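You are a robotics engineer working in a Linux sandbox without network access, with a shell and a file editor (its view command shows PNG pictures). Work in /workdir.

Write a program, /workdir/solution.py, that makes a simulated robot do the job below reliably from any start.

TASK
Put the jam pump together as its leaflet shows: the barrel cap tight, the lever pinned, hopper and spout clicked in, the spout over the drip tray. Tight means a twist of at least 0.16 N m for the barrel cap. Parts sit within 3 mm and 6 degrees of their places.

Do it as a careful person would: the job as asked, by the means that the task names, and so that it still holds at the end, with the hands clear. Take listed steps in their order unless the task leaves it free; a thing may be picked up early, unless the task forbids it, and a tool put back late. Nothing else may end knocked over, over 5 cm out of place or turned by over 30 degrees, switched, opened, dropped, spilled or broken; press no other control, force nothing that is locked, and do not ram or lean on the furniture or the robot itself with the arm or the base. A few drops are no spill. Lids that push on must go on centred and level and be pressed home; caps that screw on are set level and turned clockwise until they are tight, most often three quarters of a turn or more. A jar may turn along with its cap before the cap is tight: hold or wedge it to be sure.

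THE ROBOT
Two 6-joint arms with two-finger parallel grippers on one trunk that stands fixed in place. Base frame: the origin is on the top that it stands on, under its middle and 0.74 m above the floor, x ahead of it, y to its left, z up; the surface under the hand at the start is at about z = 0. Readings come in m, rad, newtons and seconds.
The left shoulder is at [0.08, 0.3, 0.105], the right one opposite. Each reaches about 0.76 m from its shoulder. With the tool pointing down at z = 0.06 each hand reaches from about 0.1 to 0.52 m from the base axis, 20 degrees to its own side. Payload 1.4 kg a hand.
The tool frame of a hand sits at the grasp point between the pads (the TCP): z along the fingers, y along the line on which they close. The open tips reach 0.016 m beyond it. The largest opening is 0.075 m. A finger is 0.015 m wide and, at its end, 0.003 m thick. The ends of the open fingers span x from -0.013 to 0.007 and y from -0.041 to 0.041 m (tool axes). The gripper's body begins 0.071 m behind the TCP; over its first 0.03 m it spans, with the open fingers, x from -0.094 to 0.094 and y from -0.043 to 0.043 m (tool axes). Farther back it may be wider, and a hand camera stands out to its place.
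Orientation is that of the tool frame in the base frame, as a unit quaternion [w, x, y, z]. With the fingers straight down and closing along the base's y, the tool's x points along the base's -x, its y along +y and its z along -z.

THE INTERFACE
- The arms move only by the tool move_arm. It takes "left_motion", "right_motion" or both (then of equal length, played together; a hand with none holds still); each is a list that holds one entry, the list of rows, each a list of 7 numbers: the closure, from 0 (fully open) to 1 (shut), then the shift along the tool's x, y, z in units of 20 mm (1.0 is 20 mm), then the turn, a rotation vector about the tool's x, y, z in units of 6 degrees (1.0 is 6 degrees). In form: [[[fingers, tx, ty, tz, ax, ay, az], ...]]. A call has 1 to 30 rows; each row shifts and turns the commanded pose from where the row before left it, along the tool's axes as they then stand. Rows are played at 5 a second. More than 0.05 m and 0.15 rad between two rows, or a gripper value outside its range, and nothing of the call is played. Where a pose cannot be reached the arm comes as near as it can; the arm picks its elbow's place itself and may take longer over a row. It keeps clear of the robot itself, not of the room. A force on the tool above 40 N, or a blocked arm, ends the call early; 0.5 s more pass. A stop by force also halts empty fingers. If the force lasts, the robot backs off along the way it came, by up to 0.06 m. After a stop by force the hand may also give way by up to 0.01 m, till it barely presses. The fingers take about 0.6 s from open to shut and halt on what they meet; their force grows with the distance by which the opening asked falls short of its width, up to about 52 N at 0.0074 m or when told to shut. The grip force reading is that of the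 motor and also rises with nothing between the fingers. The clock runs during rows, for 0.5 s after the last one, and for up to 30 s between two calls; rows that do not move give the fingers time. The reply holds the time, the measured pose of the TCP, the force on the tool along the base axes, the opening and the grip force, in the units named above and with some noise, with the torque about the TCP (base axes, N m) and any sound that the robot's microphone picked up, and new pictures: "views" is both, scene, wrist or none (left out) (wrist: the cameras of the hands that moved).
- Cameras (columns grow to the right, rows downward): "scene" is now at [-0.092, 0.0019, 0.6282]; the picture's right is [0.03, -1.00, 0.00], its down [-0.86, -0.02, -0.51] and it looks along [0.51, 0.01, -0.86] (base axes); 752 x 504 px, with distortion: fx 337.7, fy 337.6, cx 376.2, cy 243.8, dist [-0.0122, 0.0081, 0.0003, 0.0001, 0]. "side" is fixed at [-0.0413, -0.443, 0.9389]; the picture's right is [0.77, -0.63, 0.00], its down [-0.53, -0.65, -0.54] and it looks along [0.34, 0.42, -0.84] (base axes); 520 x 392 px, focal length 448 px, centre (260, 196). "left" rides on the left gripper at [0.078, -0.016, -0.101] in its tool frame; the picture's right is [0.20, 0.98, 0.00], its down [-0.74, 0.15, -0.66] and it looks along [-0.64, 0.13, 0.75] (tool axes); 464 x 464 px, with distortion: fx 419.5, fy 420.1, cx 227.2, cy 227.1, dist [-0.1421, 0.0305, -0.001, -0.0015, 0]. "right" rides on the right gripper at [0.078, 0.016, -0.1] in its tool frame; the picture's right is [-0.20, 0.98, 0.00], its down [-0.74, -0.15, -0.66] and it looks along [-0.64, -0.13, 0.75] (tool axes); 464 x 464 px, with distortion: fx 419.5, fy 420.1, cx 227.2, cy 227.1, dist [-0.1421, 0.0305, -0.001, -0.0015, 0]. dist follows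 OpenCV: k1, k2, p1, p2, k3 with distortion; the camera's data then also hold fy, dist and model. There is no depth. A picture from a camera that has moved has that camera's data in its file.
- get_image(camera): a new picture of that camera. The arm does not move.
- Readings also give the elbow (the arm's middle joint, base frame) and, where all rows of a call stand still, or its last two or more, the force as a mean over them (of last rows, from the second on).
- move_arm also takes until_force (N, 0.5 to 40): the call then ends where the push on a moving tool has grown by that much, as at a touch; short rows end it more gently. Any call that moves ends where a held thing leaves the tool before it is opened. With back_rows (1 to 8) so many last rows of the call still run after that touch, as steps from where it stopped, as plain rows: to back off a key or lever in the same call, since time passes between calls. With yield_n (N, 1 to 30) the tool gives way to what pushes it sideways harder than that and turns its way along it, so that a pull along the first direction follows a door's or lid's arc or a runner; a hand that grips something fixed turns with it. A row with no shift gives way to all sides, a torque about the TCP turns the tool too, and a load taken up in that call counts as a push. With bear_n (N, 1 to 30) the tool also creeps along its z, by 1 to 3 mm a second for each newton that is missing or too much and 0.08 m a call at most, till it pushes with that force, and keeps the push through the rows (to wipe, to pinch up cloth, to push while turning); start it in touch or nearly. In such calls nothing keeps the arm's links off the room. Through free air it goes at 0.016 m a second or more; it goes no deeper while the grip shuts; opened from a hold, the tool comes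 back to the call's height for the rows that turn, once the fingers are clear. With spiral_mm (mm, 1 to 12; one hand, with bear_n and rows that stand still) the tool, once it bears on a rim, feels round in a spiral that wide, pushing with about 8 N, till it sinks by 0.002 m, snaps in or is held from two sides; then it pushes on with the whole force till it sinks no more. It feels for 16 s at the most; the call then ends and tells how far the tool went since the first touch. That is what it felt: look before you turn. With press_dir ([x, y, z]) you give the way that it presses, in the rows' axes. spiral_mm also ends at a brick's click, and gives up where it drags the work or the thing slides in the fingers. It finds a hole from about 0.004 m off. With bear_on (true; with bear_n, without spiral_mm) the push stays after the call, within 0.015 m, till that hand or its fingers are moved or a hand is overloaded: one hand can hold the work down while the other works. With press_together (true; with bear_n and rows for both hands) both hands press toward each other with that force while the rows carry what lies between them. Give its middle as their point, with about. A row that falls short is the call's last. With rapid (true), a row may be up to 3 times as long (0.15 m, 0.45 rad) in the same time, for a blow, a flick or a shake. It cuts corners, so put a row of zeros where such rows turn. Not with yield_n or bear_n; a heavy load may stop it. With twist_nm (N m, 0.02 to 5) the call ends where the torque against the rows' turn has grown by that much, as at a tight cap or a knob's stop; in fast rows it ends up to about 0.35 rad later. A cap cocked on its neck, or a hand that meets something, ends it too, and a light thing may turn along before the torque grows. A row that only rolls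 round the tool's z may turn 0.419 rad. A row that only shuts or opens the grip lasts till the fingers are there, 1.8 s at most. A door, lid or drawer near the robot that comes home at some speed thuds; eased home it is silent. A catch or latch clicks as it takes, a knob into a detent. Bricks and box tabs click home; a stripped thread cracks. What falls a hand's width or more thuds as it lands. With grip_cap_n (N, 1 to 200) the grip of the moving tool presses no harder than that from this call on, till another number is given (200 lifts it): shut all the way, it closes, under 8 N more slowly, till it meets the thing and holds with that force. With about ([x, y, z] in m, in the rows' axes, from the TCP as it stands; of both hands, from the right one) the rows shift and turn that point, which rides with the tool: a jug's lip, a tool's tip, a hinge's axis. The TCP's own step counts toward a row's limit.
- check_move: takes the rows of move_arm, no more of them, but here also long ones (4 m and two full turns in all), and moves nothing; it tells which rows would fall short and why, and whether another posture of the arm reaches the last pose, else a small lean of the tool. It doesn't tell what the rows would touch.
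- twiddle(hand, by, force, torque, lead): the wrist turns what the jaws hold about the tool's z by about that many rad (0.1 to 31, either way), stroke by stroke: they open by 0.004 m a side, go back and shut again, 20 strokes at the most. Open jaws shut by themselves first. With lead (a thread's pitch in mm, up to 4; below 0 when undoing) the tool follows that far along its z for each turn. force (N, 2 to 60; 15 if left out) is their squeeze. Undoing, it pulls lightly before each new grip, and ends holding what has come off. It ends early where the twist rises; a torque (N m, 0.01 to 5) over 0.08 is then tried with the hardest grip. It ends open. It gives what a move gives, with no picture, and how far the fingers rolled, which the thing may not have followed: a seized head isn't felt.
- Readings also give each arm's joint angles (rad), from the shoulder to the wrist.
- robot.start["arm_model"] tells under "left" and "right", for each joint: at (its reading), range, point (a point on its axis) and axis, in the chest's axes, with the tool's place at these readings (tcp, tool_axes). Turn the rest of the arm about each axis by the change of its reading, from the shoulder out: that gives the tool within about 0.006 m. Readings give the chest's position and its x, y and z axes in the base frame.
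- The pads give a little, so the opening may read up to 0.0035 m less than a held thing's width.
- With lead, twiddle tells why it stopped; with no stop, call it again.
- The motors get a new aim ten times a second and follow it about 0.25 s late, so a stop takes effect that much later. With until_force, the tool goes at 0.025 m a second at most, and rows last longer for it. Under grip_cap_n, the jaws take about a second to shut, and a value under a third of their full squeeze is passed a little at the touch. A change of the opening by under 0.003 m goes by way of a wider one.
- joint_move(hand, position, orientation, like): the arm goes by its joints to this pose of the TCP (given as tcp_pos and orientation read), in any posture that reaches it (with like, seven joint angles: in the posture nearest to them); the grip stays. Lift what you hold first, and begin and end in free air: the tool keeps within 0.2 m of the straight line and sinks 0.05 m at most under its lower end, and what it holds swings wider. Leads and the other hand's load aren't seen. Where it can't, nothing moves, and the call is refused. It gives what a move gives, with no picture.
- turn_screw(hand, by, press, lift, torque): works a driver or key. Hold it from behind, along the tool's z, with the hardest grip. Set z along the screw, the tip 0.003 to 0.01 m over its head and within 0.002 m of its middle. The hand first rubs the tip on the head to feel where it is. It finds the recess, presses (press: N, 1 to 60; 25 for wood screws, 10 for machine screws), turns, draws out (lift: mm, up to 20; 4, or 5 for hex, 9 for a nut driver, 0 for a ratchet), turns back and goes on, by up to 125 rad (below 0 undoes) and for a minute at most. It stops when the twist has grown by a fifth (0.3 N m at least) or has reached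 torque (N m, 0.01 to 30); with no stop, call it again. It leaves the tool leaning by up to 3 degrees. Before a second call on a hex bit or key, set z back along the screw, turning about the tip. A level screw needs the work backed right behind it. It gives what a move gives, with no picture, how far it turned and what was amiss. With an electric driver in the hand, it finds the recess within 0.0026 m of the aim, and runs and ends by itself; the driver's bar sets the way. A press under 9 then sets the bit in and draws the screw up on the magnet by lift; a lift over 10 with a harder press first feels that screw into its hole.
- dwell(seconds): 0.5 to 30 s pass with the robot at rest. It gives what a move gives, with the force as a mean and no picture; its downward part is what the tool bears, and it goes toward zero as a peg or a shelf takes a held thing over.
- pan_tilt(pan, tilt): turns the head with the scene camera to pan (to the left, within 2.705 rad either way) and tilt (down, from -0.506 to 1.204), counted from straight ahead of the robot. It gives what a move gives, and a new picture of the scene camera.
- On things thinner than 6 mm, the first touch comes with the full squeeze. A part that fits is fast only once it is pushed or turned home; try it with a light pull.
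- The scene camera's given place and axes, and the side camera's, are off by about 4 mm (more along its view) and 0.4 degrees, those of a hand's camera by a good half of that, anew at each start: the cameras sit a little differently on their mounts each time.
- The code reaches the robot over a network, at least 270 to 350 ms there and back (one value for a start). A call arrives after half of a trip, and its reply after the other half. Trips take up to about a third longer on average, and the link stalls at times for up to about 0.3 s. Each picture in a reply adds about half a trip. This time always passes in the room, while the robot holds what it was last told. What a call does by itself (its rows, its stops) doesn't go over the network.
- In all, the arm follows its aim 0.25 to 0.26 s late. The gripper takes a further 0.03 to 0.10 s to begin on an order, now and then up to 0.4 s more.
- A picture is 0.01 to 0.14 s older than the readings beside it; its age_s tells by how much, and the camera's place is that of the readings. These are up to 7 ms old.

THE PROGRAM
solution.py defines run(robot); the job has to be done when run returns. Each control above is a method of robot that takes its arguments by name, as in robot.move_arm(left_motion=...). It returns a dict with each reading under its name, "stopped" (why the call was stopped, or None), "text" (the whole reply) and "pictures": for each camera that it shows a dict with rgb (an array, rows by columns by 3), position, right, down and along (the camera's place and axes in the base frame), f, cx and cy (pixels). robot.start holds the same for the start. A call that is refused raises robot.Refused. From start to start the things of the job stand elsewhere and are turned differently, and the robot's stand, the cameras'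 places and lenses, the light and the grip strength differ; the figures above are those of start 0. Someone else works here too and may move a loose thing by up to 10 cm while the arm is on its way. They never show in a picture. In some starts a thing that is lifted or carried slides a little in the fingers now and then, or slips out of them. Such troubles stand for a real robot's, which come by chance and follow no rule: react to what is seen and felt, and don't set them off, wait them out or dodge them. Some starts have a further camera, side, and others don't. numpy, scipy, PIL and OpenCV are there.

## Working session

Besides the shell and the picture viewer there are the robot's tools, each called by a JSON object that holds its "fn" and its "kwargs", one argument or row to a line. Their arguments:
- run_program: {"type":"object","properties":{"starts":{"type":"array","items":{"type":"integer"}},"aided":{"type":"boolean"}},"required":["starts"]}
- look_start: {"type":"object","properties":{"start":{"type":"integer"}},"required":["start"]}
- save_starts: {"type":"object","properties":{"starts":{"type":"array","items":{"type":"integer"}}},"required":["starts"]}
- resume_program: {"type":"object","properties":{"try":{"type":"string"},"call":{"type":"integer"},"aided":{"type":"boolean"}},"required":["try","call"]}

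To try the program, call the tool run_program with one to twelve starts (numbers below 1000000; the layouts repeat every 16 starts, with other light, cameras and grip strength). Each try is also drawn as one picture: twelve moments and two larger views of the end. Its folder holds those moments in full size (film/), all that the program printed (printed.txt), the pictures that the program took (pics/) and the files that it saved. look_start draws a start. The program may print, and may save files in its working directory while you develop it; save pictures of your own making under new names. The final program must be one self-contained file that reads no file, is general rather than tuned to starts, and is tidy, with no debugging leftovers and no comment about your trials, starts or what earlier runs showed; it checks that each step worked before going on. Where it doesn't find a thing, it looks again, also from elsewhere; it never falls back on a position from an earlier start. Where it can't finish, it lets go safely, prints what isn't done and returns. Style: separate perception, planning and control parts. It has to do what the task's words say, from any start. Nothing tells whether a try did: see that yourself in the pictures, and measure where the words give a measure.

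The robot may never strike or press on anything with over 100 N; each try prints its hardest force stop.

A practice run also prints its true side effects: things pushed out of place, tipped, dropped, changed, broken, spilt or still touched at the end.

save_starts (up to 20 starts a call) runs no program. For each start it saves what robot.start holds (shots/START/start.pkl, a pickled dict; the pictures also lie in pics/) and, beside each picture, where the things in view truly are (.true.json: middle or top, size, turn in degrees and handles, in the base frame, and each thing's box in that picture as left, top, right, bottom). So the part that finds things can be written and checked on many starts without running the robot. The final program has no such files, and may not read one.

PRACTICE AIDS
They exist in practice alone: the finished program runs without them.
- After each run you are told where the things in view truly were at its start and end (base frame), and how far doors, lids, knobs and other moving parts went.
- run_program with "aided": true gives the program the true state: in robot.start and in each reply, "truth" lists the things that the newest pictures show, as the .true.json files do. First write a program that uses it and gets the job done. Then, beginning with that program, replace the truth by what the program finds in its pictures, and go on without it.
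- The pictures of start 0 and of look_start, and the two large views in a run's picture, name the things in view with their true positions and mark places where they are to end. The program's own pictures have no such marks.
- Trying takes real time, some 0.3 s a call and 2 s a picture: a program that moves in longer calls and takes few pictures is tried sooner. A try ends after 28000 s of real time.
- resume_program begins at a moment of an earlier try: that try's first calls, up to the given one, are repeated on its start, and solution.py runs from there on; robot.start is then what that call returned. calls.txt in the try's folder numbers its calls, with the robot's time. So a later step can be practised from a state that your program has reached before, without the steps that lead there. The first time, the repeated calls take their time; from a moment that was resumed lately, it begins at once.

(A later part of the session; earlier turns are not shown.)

View /workdir/runs/028_start156/film.png

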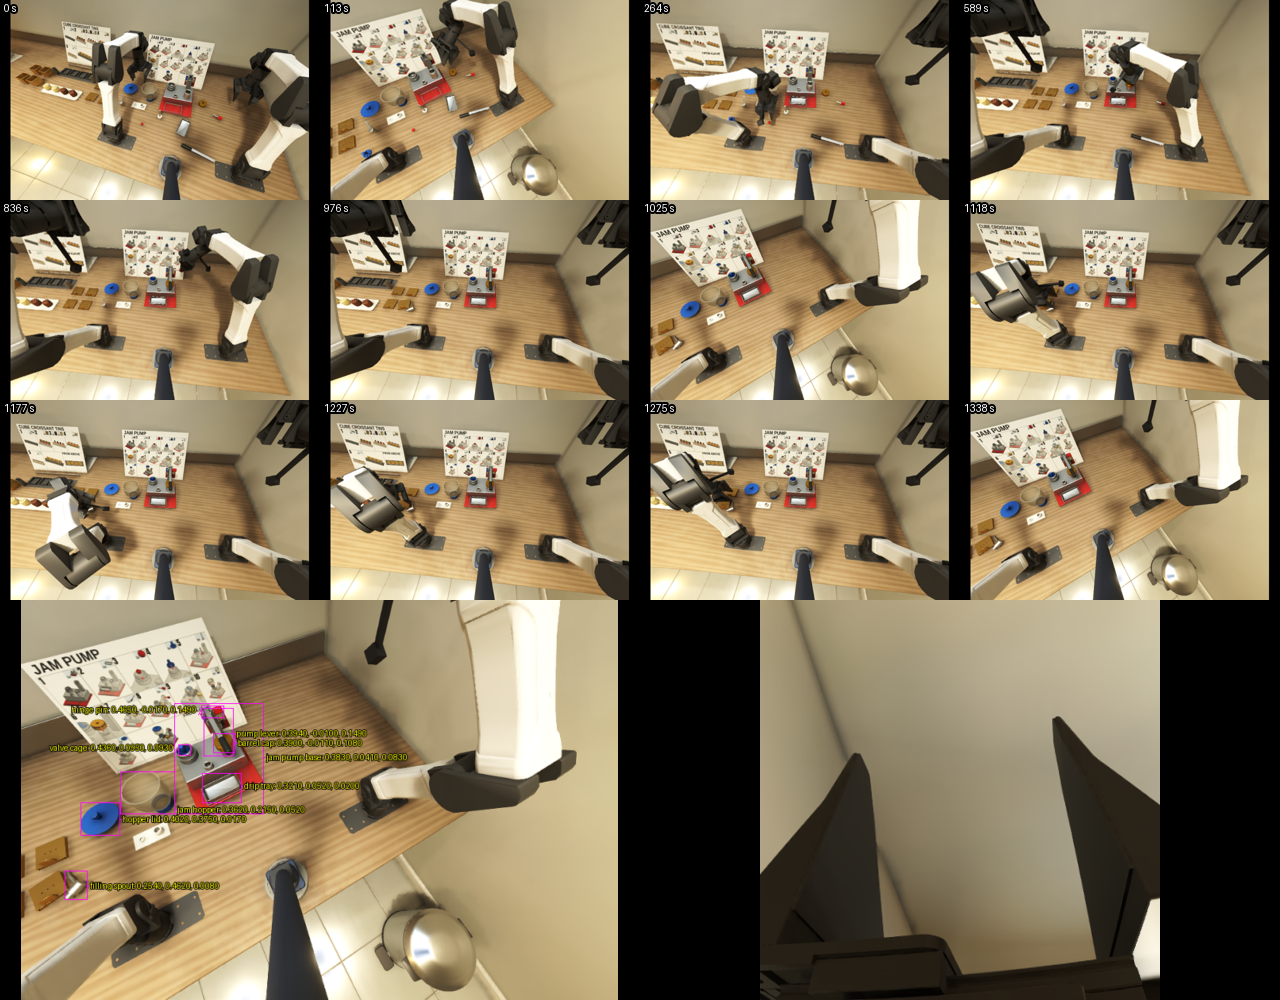

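```bash
cd /workdir && cat src/60_job.py
```

```text
# ======================================================================================
# Control, part 2: taking, carrying and fitting parts
# ======================================================================================

FEELING_FORCE, RESTING_FORCE, LIGHT_GRIP = 2.5, 1.5, 10.0
SEARCH = [(0.0, 0.0)] * 2 + [(radius * math.sin(2 * math.pi * k / count), radius * math.cos(2 * math.pi * k / count))
                             for radius, order in ((0.002, (0, 3, 1, 4, 2, 5)), (0.0038, range(8)))
                             for count in [len(order)] for k in order]
THREAD_PITCH, CAP_RELEASE = 0.002, 0.064
SEATED_TWIST, TIGHT_TWIST, TIGHTENING_TWIST, TIGHTENING_GRIP = 0.16, 0.28, 0.5, 45.0


class Gone(Trouble):
    """A part is not where it was believed to be."""

    def __init__(self, name):
        super().__init__(f"the {name} is not where it was")
        self.name = name


class Hands:
    """The moves that the job is made of, each guided and checked by the hand's camera."""

    def __init__(self, link, planner, tracker):
        self.link, self.arms, self.belief, self.planner, self.tracker = link, link.arms, link.belief, planner, tracker

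    def route(self, hand, goal):
        arm, name = self.arms[hand], self.belief.held(hand)
        load = apply(self.belief.local(name), SHAPES[name].cloud) if name else None
        return PathFinder(self.planner.room(hand), arm.q, goal, arm.width, load, self.planner.random).find(arm.trail)

    def travel(self, hand, goal):
        waypoints = self.route(hand, goal)
        if waypoints is None:
            raise Trouble(f"the {hand} arm finds no free way")
        self.arms[hand].follow(waypoints)

    def park(self, hand):
        if np.abs(self.arms[hand].q - PARKED).max() > 0.05:
            self.travel(hand, PARKED)

    def reach(self, hand, tool, alone=True):
        if alone:
            self.park(OTHER[hand])
        goal = self.arms[hand].model.joints(tool)
        if joint_margin(goal[None])[0] < 0.02:
            raise Trouble(f"the {hand} arm does not reach")
        self.travel(hand, goal)
        self.arms[hand].anchor()

    def _close_in(self, move, up):
        """Brings the open fingers round the part, down the direction up, looking at it again on the way."""
        arm, name, belief = self.arms[move.hand], move.step.name, self.belief
        if belief.parents[name] is None:
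            belief.loosen(name, lying_spread(name, belief.where(name), 3, 3))
        height = STANDOFF
        for _ in range(6):
            picture, before = arm.look(), move.tool(belief.where(name))
            if not self.tracker.follow(picture, name) and height == STANDOFF and self.tracker.misses(picture, name):
                raise Gone(name)
            self.tracker.follow_all(picture, (name,))
            if gap(before, move.tool(belief.where(name)))[0] < (0.006 if height == STANDOFF else 0.003):
                height = 0.02 if height == STANDOFF else 0.0
            arm.way_out = (STANDOFF - height) * up
            arm.settle(shifted(move.tool(belief.where(name)), height * up), tolerance=0.8 * MM + 0.06 * height)
            if not height:
                return
        raise Gone(name)

    def take(self, move):
        """Grasps a part on the table, on the pump or in the other hand, and finds how it sits in the fingers."""
        arm, step, belief = self.arms[move.hand], move.step, self.belief
        giver = OTHER[move.hand]
        if move.meeting is not None:
            self.reach(giver, move.meeting @ inv(belief.local(step.name)))
            self.look_at_load(giver)
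            belief.loosen(step.name, slide_spread(belief.local(step.name), 2, 7) + spread(0.5, 2))
        up = step.approach(belief.where(step.name))
        arm.open(move.opening)
        self.reach(move.hand, shifted(move.tool(belief.where(step.name)), STANDOFF * up), alone=move.meeting is None)
        self._close_in(move, up)
        offset = log6(inv(arm.tool) @ belief.where(step.name) @ move.turn @ move.grasp)
        if not arm.shut(step.squeeze, step.width):
            arm.open(move.opening)
            raise Gone(step.name)
        sits = exp6(offset * (1, 0, 1, 0, 1, 0)) @ inv(move.grasp)
        belief.put(step.name, move.hand, sits, slide_spread(sits, 1.0, 2.0) + spread(0.3, 1.0))
        if move.meeting is not None:
            arm.way_out, self.arms[giver].way_out = None, -STANDOFF * self.arms[giver].tool[:3, 2]
            self.arms[giver].open(self.arms[giver].width + 0.014)
            self.arms[giver].withdraw()
        elif not step.has_entered(belief):
            arm.way_out = STANDOFF * EZ
        if not self.finishes_in_place(step):
            arm.withdraw()
        self.look_at_load(move.hand)

    def finishes_in_place(self, step):
        """A part that is in its opening stays there, unless its catch has to be set anew."""
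        return step.has_entered(self.belief) and not step.clicks

    def look_at_load(self, hand):
        """Takes a picture and finds the held part in it, allowing for a slide in the fingers."""
        picture = self.arms[hand].look()
        self.tracker.follow_held(picture, self.belief.held(hand))
        return picture

    def push(self, hand, goal, point, way, inside, most):
        """Feeds a point of the tool toward where goal puts it, till it clicks or is stuck; gently till it is inside."""
        arm, force, resting, clicks = self.arms[hand], 0.0, RESTING_FORCE, STEP[self.belief.held(hand)].clicks
        short = (apply(goal, point) - apply(arm.tool, point)) @ way
        if clicks:
            self.link.catch = None
        for _ in range(60):
            stride = 0.008 if 0.012 < short < inside else 0.003
            reached = arm.bear(shifted(goal, (stride - short) * way), point, force * way)
            before, short = short, (apply(goal, point) - apply(reached, point)) @ way
            limit = most if short < inside else FEELING_FORCE
            if clicks and self.link.catch == "shut":
                arm.bear(reached, point, resting * way)
                if self.link.catch == "shut":
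                    return
                resting += RESTING_FORCE
                continue
            if short < -0.008 or (before - short < 0.25 * stride and force >= limit):
                break
            if before - short < 0.25 * stride:
                force = min(limit, max(force + FEELING_FORCE, 1.4 * force))
        arm.relax()

    def let_go(self, hand, step, parent, away):
        """Opens the fingers as far as there is room, and draws the hand back; the part now hangs on parent."""
        arm = self.arms[hand]
        tool, stays = arm.tool, inv(self.belief.where(parent)) @ self.belief.where(step.name)
        arm.way_out = away
        arm.open(max(self.planner.rater(hand, step).widest(tool, away), arm.width + 0.003))
        self.belief.put(step.name, parent, stays, spread(1.5, 2))
        arm.settle(tool, tolerance=MM)
        arm.withdraw()

    def leave_on_pump(self, hand, step):
        way = self.belief.where("base")[:3, :3] @ step.way
        self.let_go(hand, step, "base", -(step.hollow + step.entry + 0.02) * way)

    def lay_down(self, hand, step, rest):
        """Sets the held part on the table."""
        arm, name, belief = self.arms[hand], step.name, self.belief
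        _, turns = self.planner.rater(hand, step).picks(rest, step.loose, grasp=inv(belief.local(name)))
        rest = rest @ turns[0]
        self.reach(hand, shifted(rest @ inv(belief.local(name)), STANDOFF * EZ))
        self.look_at_load(hand)
        goal, arm.way_out = rest @ inv(belief.local(name)), STANDOFF * EZ
        arm.settle(shifted(goal, 0.006 * EZ), tolerance=1.5 * MM)
        self.push(hand, goal, np.zeros(3), -EZ, 0.0, FEELING_FORCE)
        self.let_go(hand, step, None, STANDOFF * EZ)
        frame = flat_pose(*belief.where(name)[:2, 3], yaw_of(belief.where(name))) if tilt_of(rest) < 0.5 else rest
        belief.put(name, None, frame, lying_spread(name, frame, 3, 4))
        self.tracker.follow(arm.look(), name)

    def lower(self, hand):
        """Sets the held part down on whatever lies under it."""
        arm = self.arms[hand]
        with contextlib.suppress(Trouble):
            self.push(hand, shifted(arm.tool, -arm.tool[2, 3] * EZ), np.zeros(3), -EZ, 1.0, FEELING_FORCE)
        self.let_go(hand, STEP[self.belief.held(hand)], None, STANDOFF * EZ)

    def insert(self, hand, step):
        """Brings the held part to its place on the pump and feeds it in, feeling round for the opening if need be.

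        Returns how far it stays short of its goal.
        """
        arm, belief, base = self.arms[hand], self.belief, self.belief.where("base")
        in_place, across = self.finishes_in_place(step), np.array([EX, np.cross(step.way, EX)])
        if in_place:
            place = min(step.goal @ step.goal_turns, key=lambda frame: gap(base @ frame, belief.where(step.name))[1])
        else:
            place = step.goal @ self.planner.rater(hand, step).places(base, inv(belief.local(step.name)))[1][0]

        def aim(offset=(0, 0)):
            frame, sits = belief.where("base"), belief.local(step.name)
            return frame @ shifted(place, offset @ across) @ inv(sits), apply(sits, step.tip), frame[:3, :3] @ step.way

        def line_up(offset, clear, looks):
            for _ in range(looks):
                picture = self.look_at_load(hand)
                self.tracker.follow(picture, "base")
                self.tracker.follow_all(picture, ("base", step.name))
                goal, point, way = aim(offset)
                miss = arm.miss(shifted(goal, -clear * way), point, way)
                arm.settle(shifted(goal, -clear * way), point, way)
                if miss < 0.8 * MM:
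                    return

        goal, _, way = aim()
        if not in_place:
            self.reach(hand, shifted(goal, -(step.entry + 0.03) * way))
        clear, jams, arm.way_out = step.entry, 0, -(step.entry + 0.01) * way
        for tries, offset in enumerate(SEARCH):
            if tries or not in_place:
                line_up(offset, clear, 3 if tries < 2 else 1)
            goal, point, way = aim(offset)
            if not step.push:
                arm.glide(goal)
                return 0.0
            self.push(hand, goal, point, way, step.inside, step.push)
            if step.clicks and self.link.catch == "shut":
                return 0.0
            self.look_at_load(hand)
            goal, point, way = aim()
            short = (apply(goal, point) - apply(arm.tool, point)) @ way
            if short < step.entered:
                return short
            jams += short < step.inside
            clear = step.entry if short < step.inside else min(step.entry, short + 0.005)
            arm.glide(shifted(arm.tool, (short - clear) * way))
            if jams > 3:
                break
        raise Trouble(f"the {step.name} does not go in")

    def seat_lever(self, hand, step):
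        """Lowers the lever into the fork a little short of its place, and slides it back against the stop."""
        arm, back = self.arms[hand], self.belief.where("base")[:3, 0]
        short = self.insert(hand, dataclasses.replace(step, goal=shifted(step.goal, -LEVER_SHORT * EX)))
        hinge = self.belief.local(step.name)[:3, 3]
        self.push(hand, shifted(arm.tool, LEVER_SHORT * back), hinge, back, 0.0, FEELING_FORCE)
        return short

    def straighten(self, move):
        """Closes the fingers lightly round a part's place on the pump, which pushes the part there."""
        arm, step = self.arms[move.hand], move.step
        arm.open(move.opening)
        self.reach(move.hand, shifted(move.tool(self.belief.where(step.name)), STANDOFF * EZ))
        self._close_in(move, EZ)
        arm.settle(move.tool(self.belief.where("base") @ step.home))
        arm.shut(LIGHT_GRIP, step.width)
        arm.open(move.opening)
        arm.withdraw()

    def screw_on(self, hand, step):
        """Turns the cap clockwise, stroke by stroke, till it is tight."""
        arm, belief, rater = self.arms[hand], self.belief, self.planner.rater(hand, step)
        sits, base = belief.local(step.name), belief.where("base")
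        point, height = sits[:3, 3], (inv(base) @ arm.tool @ sits)[2, 3]

        def arc(stride):
            """Tool poses round the cap's axis, from where the hand is to as far as it gets."""
            cap = base @ flat_pose(*step.goal[:2, 3], yaw_of(inv(base) @ arm.tool @ sits), max(height, step.home[2, 3]))
            tools = np.array([cap @ turn(EZ, k * stride) @ inv(sits) for k in range(int(2.6 / abs(stride)))])
            ratings = np.r_[1.0, rater.rate(tools[1:, None], CAP_RELEASE), 0.0]
            return tools[:1 + np.flatnonzero(ratings[:np.argmin(ratings > 0)] > 0.2)[-1]]

        def regrip(force, most):
            arm.relax()
            arm.open(CAP_RELEASE)
            arm.sweep(arc(7 * DEG)[:most], point, np.zeros(3))
            arm.settle(arc(DEG)[0], tolerance=MM)
            if not arm.shut(force, step.width):
                raise Trouble("the fingers lost the cap")

        def bears_twist():
            """Twists with a hard grip; the cap is tight if the twist builds up instead of turning it on."""
            regrip(TIGHTENING_GRIP, 7)
            borne = 0
            for _ in range(16):
                arm.bear(arc(DEG)[0], point, -2 * EZ, -TIGHTENING_TWIST * EZ)
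                borne += arm.twist > TIGHT_TWIST
                if borne == 3:
                    return True
            return False

        arm.lag.unload()
        for _ in range(20):
            tools = arc(-4 * DEG)
            for first in range(0, len(tools), 12):
                stop = arm.sweep(tools[first:first + 12], point, -3 * EZ, twist_nm=0.35)
                height -= THREAD_PITCH * len(tools[first:first + 12]) * 4 / 360
                if stop or arm.twist > SEATED_TWIST:
                    if bears_twist():
                        return arm.relax()
                    break
            regrip(step.squeeze, None)
        raise Trouble("the cap does not get tight")

    def fit(self, hand, step):
        """Puts the held part on the pump and makes it fast; returns whether it felt and sounded so."""
        short = self.seat_lever(hand, step) if step.name == "lever" else self.insert(hand, step)
        home = self.link.catch == "shut" if step.clicks else short < 0.004
        if not home and not step.has_entered(self.belief):
            raise Trouble(f"the {step.name} sticks on its way in")
        if home and step.name == "cap":
            self.screw_on(hand, step)
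        self.leave_on_pump(hand, step)
        return home and self.link.catch != "open"

    def put_aside(self, move):
        if move.step.name == "spout" and move.carries:
            goal = inv(self.belief.where("base")) @ move.rest
            self.insert(move.hand, dataclasses.replace(STEP["spout"], goal=goal, push=FEELING_FORCE))
            self.leave_on_pump(move.hand, STEP["spout"])
< truncated lines 300-372 >
... in (0.95, 0.7, 1.15) for pan in (0, 0.5, -0.5))
        if "base" not in self.belief.parents and not any(map(self.finder.find_base, pictures)):
            raise Trouble("the pump's base is nowhere to be seen")
        overviews = []
        for picture in self._head_pictures():
            for name in ("base", "leaflet"):
                self.tracker.follow(picture, name, least_points=60)
            self.finder.scan(picture)
            overviews.append(picture)
        for hand in HANDS:
            self._gauge(hand)
        self._look_closer(14)
        for picture in overviews:
            self.belief.nominal["head"] = picture.frame
            self.planner.clutter += self.finder.search(picture).clutter()
        return True

    def _gauge(self, hand, count=6):
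        """Looks at the pump's base from the postures that tell most about the arm's errors."""
        middle, scale = apply(self.belief.where("base"), (0.02, 0, 0.06)), np.linalg.inv(spread(0.6, 0.2))
        with self._wary():
            views = self.planner.views(hand, middle, 0.2, 0.33)
            views = (views if len(views) > 20 else self.planner.views(hand, middle, 0.3, 0.55))[:80]
            for _ in range(min(count, len(views))):
                spreads = [self.belief.expect(hand + " camera", "base", {hand: q})[1] for q in views]
                travel = np.abs(views - self.arms[hand].q).max(1)
                gains = np.linalg.slogdet(np.eye(6) + scale @ spreads)[1] - 0.3 * travel
                views = views[np.argsort(gains)[::-1]]
                self._look(hand, views)
                views = views[1:]

    def _look_closer(self, most):
        """Takes a hand's camera to wherever a missing part is likeliest, till all are found."""
        for _ in range(most):
            if not self.finder.missing:
                return
            with self._wary():
                focus, (points, chances), options = self.finder.focus(), self.finder.targets(), []
                near = np.linalg.norm(points - focus, axis=1) < 0.2
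                for hand, farthest in itertools.product(HANDS, (0.3, CLOSE)):
                    for q in self.planner.views(hand, focus, farthest - 0.12, farthest, 0.6)[:20]:
                        clarity = self.finder.clarity(self.lenses[hand], self._camera(hand, q), points[near])
                        options.append((clarity @ chances[near], hand, q))
                options.sort(key=lambda option: -option[0])
                picture = options and self._look(options[0][1], [q for _, hand, q in options if hand == options[0][1]])
            if picture:
                self.finder.scan(picture)
            self.finder.give_up_on(focus)

    def glance(self):
        """Checks that the loose parts still lie where they did."""
        self.finder.check(next(self._head_pictures()))

    def search(self):
        """Looks for the missing parts, first with the head and then from close by."""
        self._park()
        for picture in self._head_pictures():
            self.finder.check(picture)
            self.finder.scan(picture)
        lost = self.finder.missing
        self._look_closer(10)
        self.finder.has_new_loss = False
        for name in lost:
            if name in self.belief.parents and self.finder.may_lean(name, self.planner.clutter):
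                self._study(STEP[name])

    def _study(self, step):
        """Finds the height and the tilt of a loose part from several sides."""
        lying = self.belief.where(step.name)
        level = adjoint(pose(np.mean(SHAPES[step.name].bounds, 0), lying[:3, :3].T))
        self.belief.loosen(step.name, level @ spread(5, np.array([9, 9, 3])) @ level.T)
        with self._wary():
            list(self._views_of(dataclasses.replace(step, goal=inv(self.belief.where("base")) @ lying, sinks=0), None))

    def _views_of(self, step, hand):
        """Pictures of a part's place on the pump: from where the given hand is, and then from several sides."""
        if hand:
            picture = self.arms[hand].look()
            self.tracker.follow(picture, "base")
            yield picture
        points, taken = apply(self.belief.where("base") @ step.home, SHAPES[step.name].cloud), []
        target = points.mean(0)
        options = [(each, q, self._camera(each, q)) for each in HANDS
                   for q in self.planner.views(each, target, 0.15, 0.3, 1.05 if step.name == "ball" else 0.45)[:40]]

        def worth(option):
            eye = option[2][:3, 3]
            shown = self.finder.clarity(self.lenses[option[0]], option[2], points, step.name, -MM).mean()
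            slant, novelty = self._slant(step, eye), sum(np.linalg.norm(eye - other) for other in taken)
            return shown + novelty + 0.2 * (option[0] == hand) - 2 * np.linalg.norm(eye - target) \
                + (0.5 * slant if step.name == "ball" else -3 * max(0.0, slant - 0.72))

        for _ in range(min(3, len(options))):
            options.sort(key=worth, reverse=True)
            picture = self._look(options[0][0], [q for each, q, _ in options if each == options[0][0]])
            taken.append(options.pop(0)[2][:3, 3])
            if picture:
                yield picture

    def _slant(self, step, eye):
        """How nearly, from 0 to 1, an eye looks along the way on which a part goes in."""
        middle = np.mean(SHAPES[step.name].bounds, 0)
        return abs(unit(apply(inv(self.belief.where("base") @ step.home), eye) - middle) @ step.way)

    def _seating(self, picture, step, slack):
        """By how much a picture speaks for a part's being home rather than short of it; None if it shows neither."""
        poses, scores = self.tracker.fits_on_pump(picture, step.name, *step.seatings())
        colours = self.finder.colour_shares(picture, step.name, self.belief.where("base") @ poses)
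        scores -= 0.5 * np.maximum(0.7 - colours, 0)
        if scores.max() < LEAST_SUPPORT:
            return None
        self.belief.put(step.name, "base", poses[scores.argmax()], spread(1.2, 1.5))
        if self._slant(step, self.belief.where(picture.camera)[:3, 3]) > 0.9:
            return 0.0
        at_home = np.array([step.is_home(placed, slack) for placed in poses])
        too_deep = np.array([step.misfit(placed)[0] + step.sinks < -0.002 for placed in poses])
        return scores[at_home].max(initial=CHANCE_SUPPORT) - scores[~at_home & ~too_deep].max(initial=CHANCE_SUPPORT)

    def inspect(self, step, hand=None, slack=1.0):
        """Whether a part sits at its place on the pump; None if it does not show there."""
        belief, margins, is_askew = self.belief, [], False
        if step.name == "ball":
            belief.put(step.name, "base", step.home, spread(0.5, 0.01))
            return any(map(self.finder.shows_ball, self._views_of(step, hand))) or None
        for picture in self._views_of(step, hand):
            margin = self._seating(picture, step, slack)
            if margin is not None:
                margins.append(margin)
                if not -0.15 < sum(margins) < 0.05:
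                    break
            elif not margins:
                belief.loosen(step.name, spread(3.0, 4.0))
                is_askew |= bool(self.tracker.follow(picture, step.name, least_points=40, least_support=0.7))
        return sum(margins) > -0.04 if margins else False if is_askew else None


# ======================================================================================
# The job
# ======================================================================================

MOST_TROUBLES, MOST_MOVES = 8, 18


class Job:
    """Works through the leaflet, and starts a step afresh whenever something goes wrong."""

    def __init__(self, robot):
        self.belief = Belief()
        self.link, self.planner, tracker = Link(robot, self.belief), Planner(self.belief), Tracker(self.belief)
        self.hands, self.finder = Hands(self.link, self.planner, tracker), Finder(self.belief, tracker)
        self.scout, self.to_do = Scout(self.hands, self.finder), list(STEPS)
        self.fittings = 0           # how often the present part has seemed to go home
        self.pinching = None        # the hand that has picked up a toppled part
        self.grasp_failed = False   # whether there was trouble since the last grasp

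    def run(self):
        try:
            self.scout.wake()
            self._persist(self.scout.survey)
            self._work_through(self._advance)
            self.to_do = [STEP["lever"]]
            self._work_through(self._review)
            print("The jam pump is put together.")
        except Trouble as trouble:
            print(f"Stopped, because {trouble}. Not done: {', '.join(step.name for step in self.to_do)}.")
        self._finish()

    def _work_through(self, action):
        while self.to_do:
            self.fittings = 0
            self._persist(functools.partial(action, self.to_do[0]))
            self.to_do.pop(0)

    def _persist(self, action):
        """Repeats an action till it reports success."""
        troubles = 0
        for _ in range(MOST_MOVES):
            try:
                self._recover()
                if action():
                    return
            except Trouble as trouble:
                troubles, self.grasp_failed = troubles + 1, True
                if troubles > MOST_TROUBLES:
                    raise
                print(f"Trying again: {trouble}.")
                if isinstance(trouble, Gone) and self.belief.parents.get(trouble.name) not in HANDS:
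                    self.finder.lose(trouble.name)
        raise Trouble("it takes too many moves")

    def _recover(self):
        """Frees the hands from wherever a trouble has left them; an empty hand goes first."""
        for hand in sorted(HANDS, key=lambda each: self.belief.held(each) is not None):
            arm, name = self.link.arms[hand], self.belief.held(hand)
            if name and STEP[name].has_entered(self.belief):
                self.hands.leave_on_pump(hand, STEP[name])
            elif name and not arm.grips:
                arm.open(arm.width + 0.006)
                self.finder.lose(name)
            elif arm.grips and not name:
                arm.open(arm.width + 0.014)
            if arm.way_out is not None:
                arm.relax()
                arm.withdraw()

    def _next_move(self, step):
        """A held part goes on to the pump, unless that has failed with this grasp; a pinched one changes hands."""
        name = next(filter(None, map(self.belief.held, HANDS)), None)
        if name is None:
            return self.planner.next_move(step)
        onward = functools.partial(self.planner.next_move, step)
        aside = functools.partial(self.planner.put_aside, STEP[name], self.belief.where(step.name)[:3, 3])
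        across = functools.partial(self.planner.hand_over, STEP[name])
        down = functools.partial(self.planner.set_down, STEP[name])
        if self.belief.parents[name] == self.pinching:
            plans = [down, across] if self.grasp_failed else [across, down]
        elif name != step.name:
            plans = [aside, across, down]
        else:
            plans = [aside, onward, across, down] if self.grasp_failed else [onward, across, down]
        return next((move for move in (plan() for plan in plans) if move.rating > 0), Move(STEP[name]))

    def _advance(self, step):
        """Makes one move toward a step; returns whether the step is then done."""
        self.scout.glance()
        if self.finder.has_new_loss or step.name in self.finder.missing:
            self.scout.search()
        if step.name in self.finder.missing and self._turns_up_in_place(step):
            return True
        move = self._next_move(step)
        if move.rating <= 0:
            if self.belief.parents[move.step.name] is None:
                self.finder.lose(move.step.name)
            raise Trouble(f"there is no way to move the {move.step.name}")
        if self.belief.parents[move.step.name] != move.hand:
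            self._take(move)
        if move.rest is not None:
            self.hands.put_aside(move)
            if not move.carries:
                self.finder.lose(move.step.name)
        return move.carries and move.rest is None and self._fit(move.hand, step)

    def _take(self, move):
        """Grasps a part; the grasp counts as failed till it has worked."""
        if move.meeting is None:
            self.pinching = None if move.carries else move.hand
        self.planner.failures[move.hand].append(move.tool(self.belief.where(move.step.name)))
        self.hands.take(move)
        self.planner.failures[move.hand].pop()
        self.grasp_failed = False

    def _turns_up_in_place(self, step):
        """Looks on the pump for a part that is not on the table; returns whether there is no more to do for it."""
        self.belief.put(step.name, "base", step.home, spread(3, 4))
        sits = self.scout.inspect(step)
        if sits is None and (not self.fittings or self.link.catch == "open"):
            self.belief.forget(step.name)
            raise Gone(step.name)
        if sits is None:
            print(f"The {step.name} went home by feel and lies nowhere else, but the cameras do not show it.")
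        return sits is None or (sits and (self.fittings > 0 or not step.fastens))

    def _fit(self, hand, step):
        fast = self.hands.fit(hand, step)
        self.fittings += fast
        sits = self.scout.inspect(step, hand, 1.4 ** max(self.fittings - 1, 0))
        if sits is None:
            raise Gone(step.name)
        if not (sits and fast):
            raise Trouble(f"the {step.name} is not home")
        return True

    def _review(self, step):
        """Looks again at a part that has play and that a hand may have brushed; returns whether it is straight."""
        if step.name in self.finder.missing:
            self.belief.put(step.name, "base", step.home, spread(3, 4))
        sits = self.scout.inspect(step, None, 0.9 * 1.3 ** self.fittings)
        if sits is None:
            raise Gone(step.name)
        if sits:
            return True
        move = self.planner.in_place(step)
        if move.rating <= 0:
            raise Trouble(f"there is no way to straighten the {step.name}")
        self.hands.straighten(move)
        self.fittings += 1
        return False

    def _finish(self):
        """Puts down what is still held and takes the hands away."""
        for hand, last_try in itertools.product(HANDS, (False, True)):
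            with contextlib.suppress(Trouble):
                self._recover()
                name = self.belief.held(hand)
                move = name and self.planner.set_down(STEP[name])
                if move and move.rating > 0 and not last_try:
                    self.hands.put_aside(move)
                elif move:
                    self.hands.lower(hand)
                self.hands.park(hand)


def run(robot):
    Job(robot).run()
```

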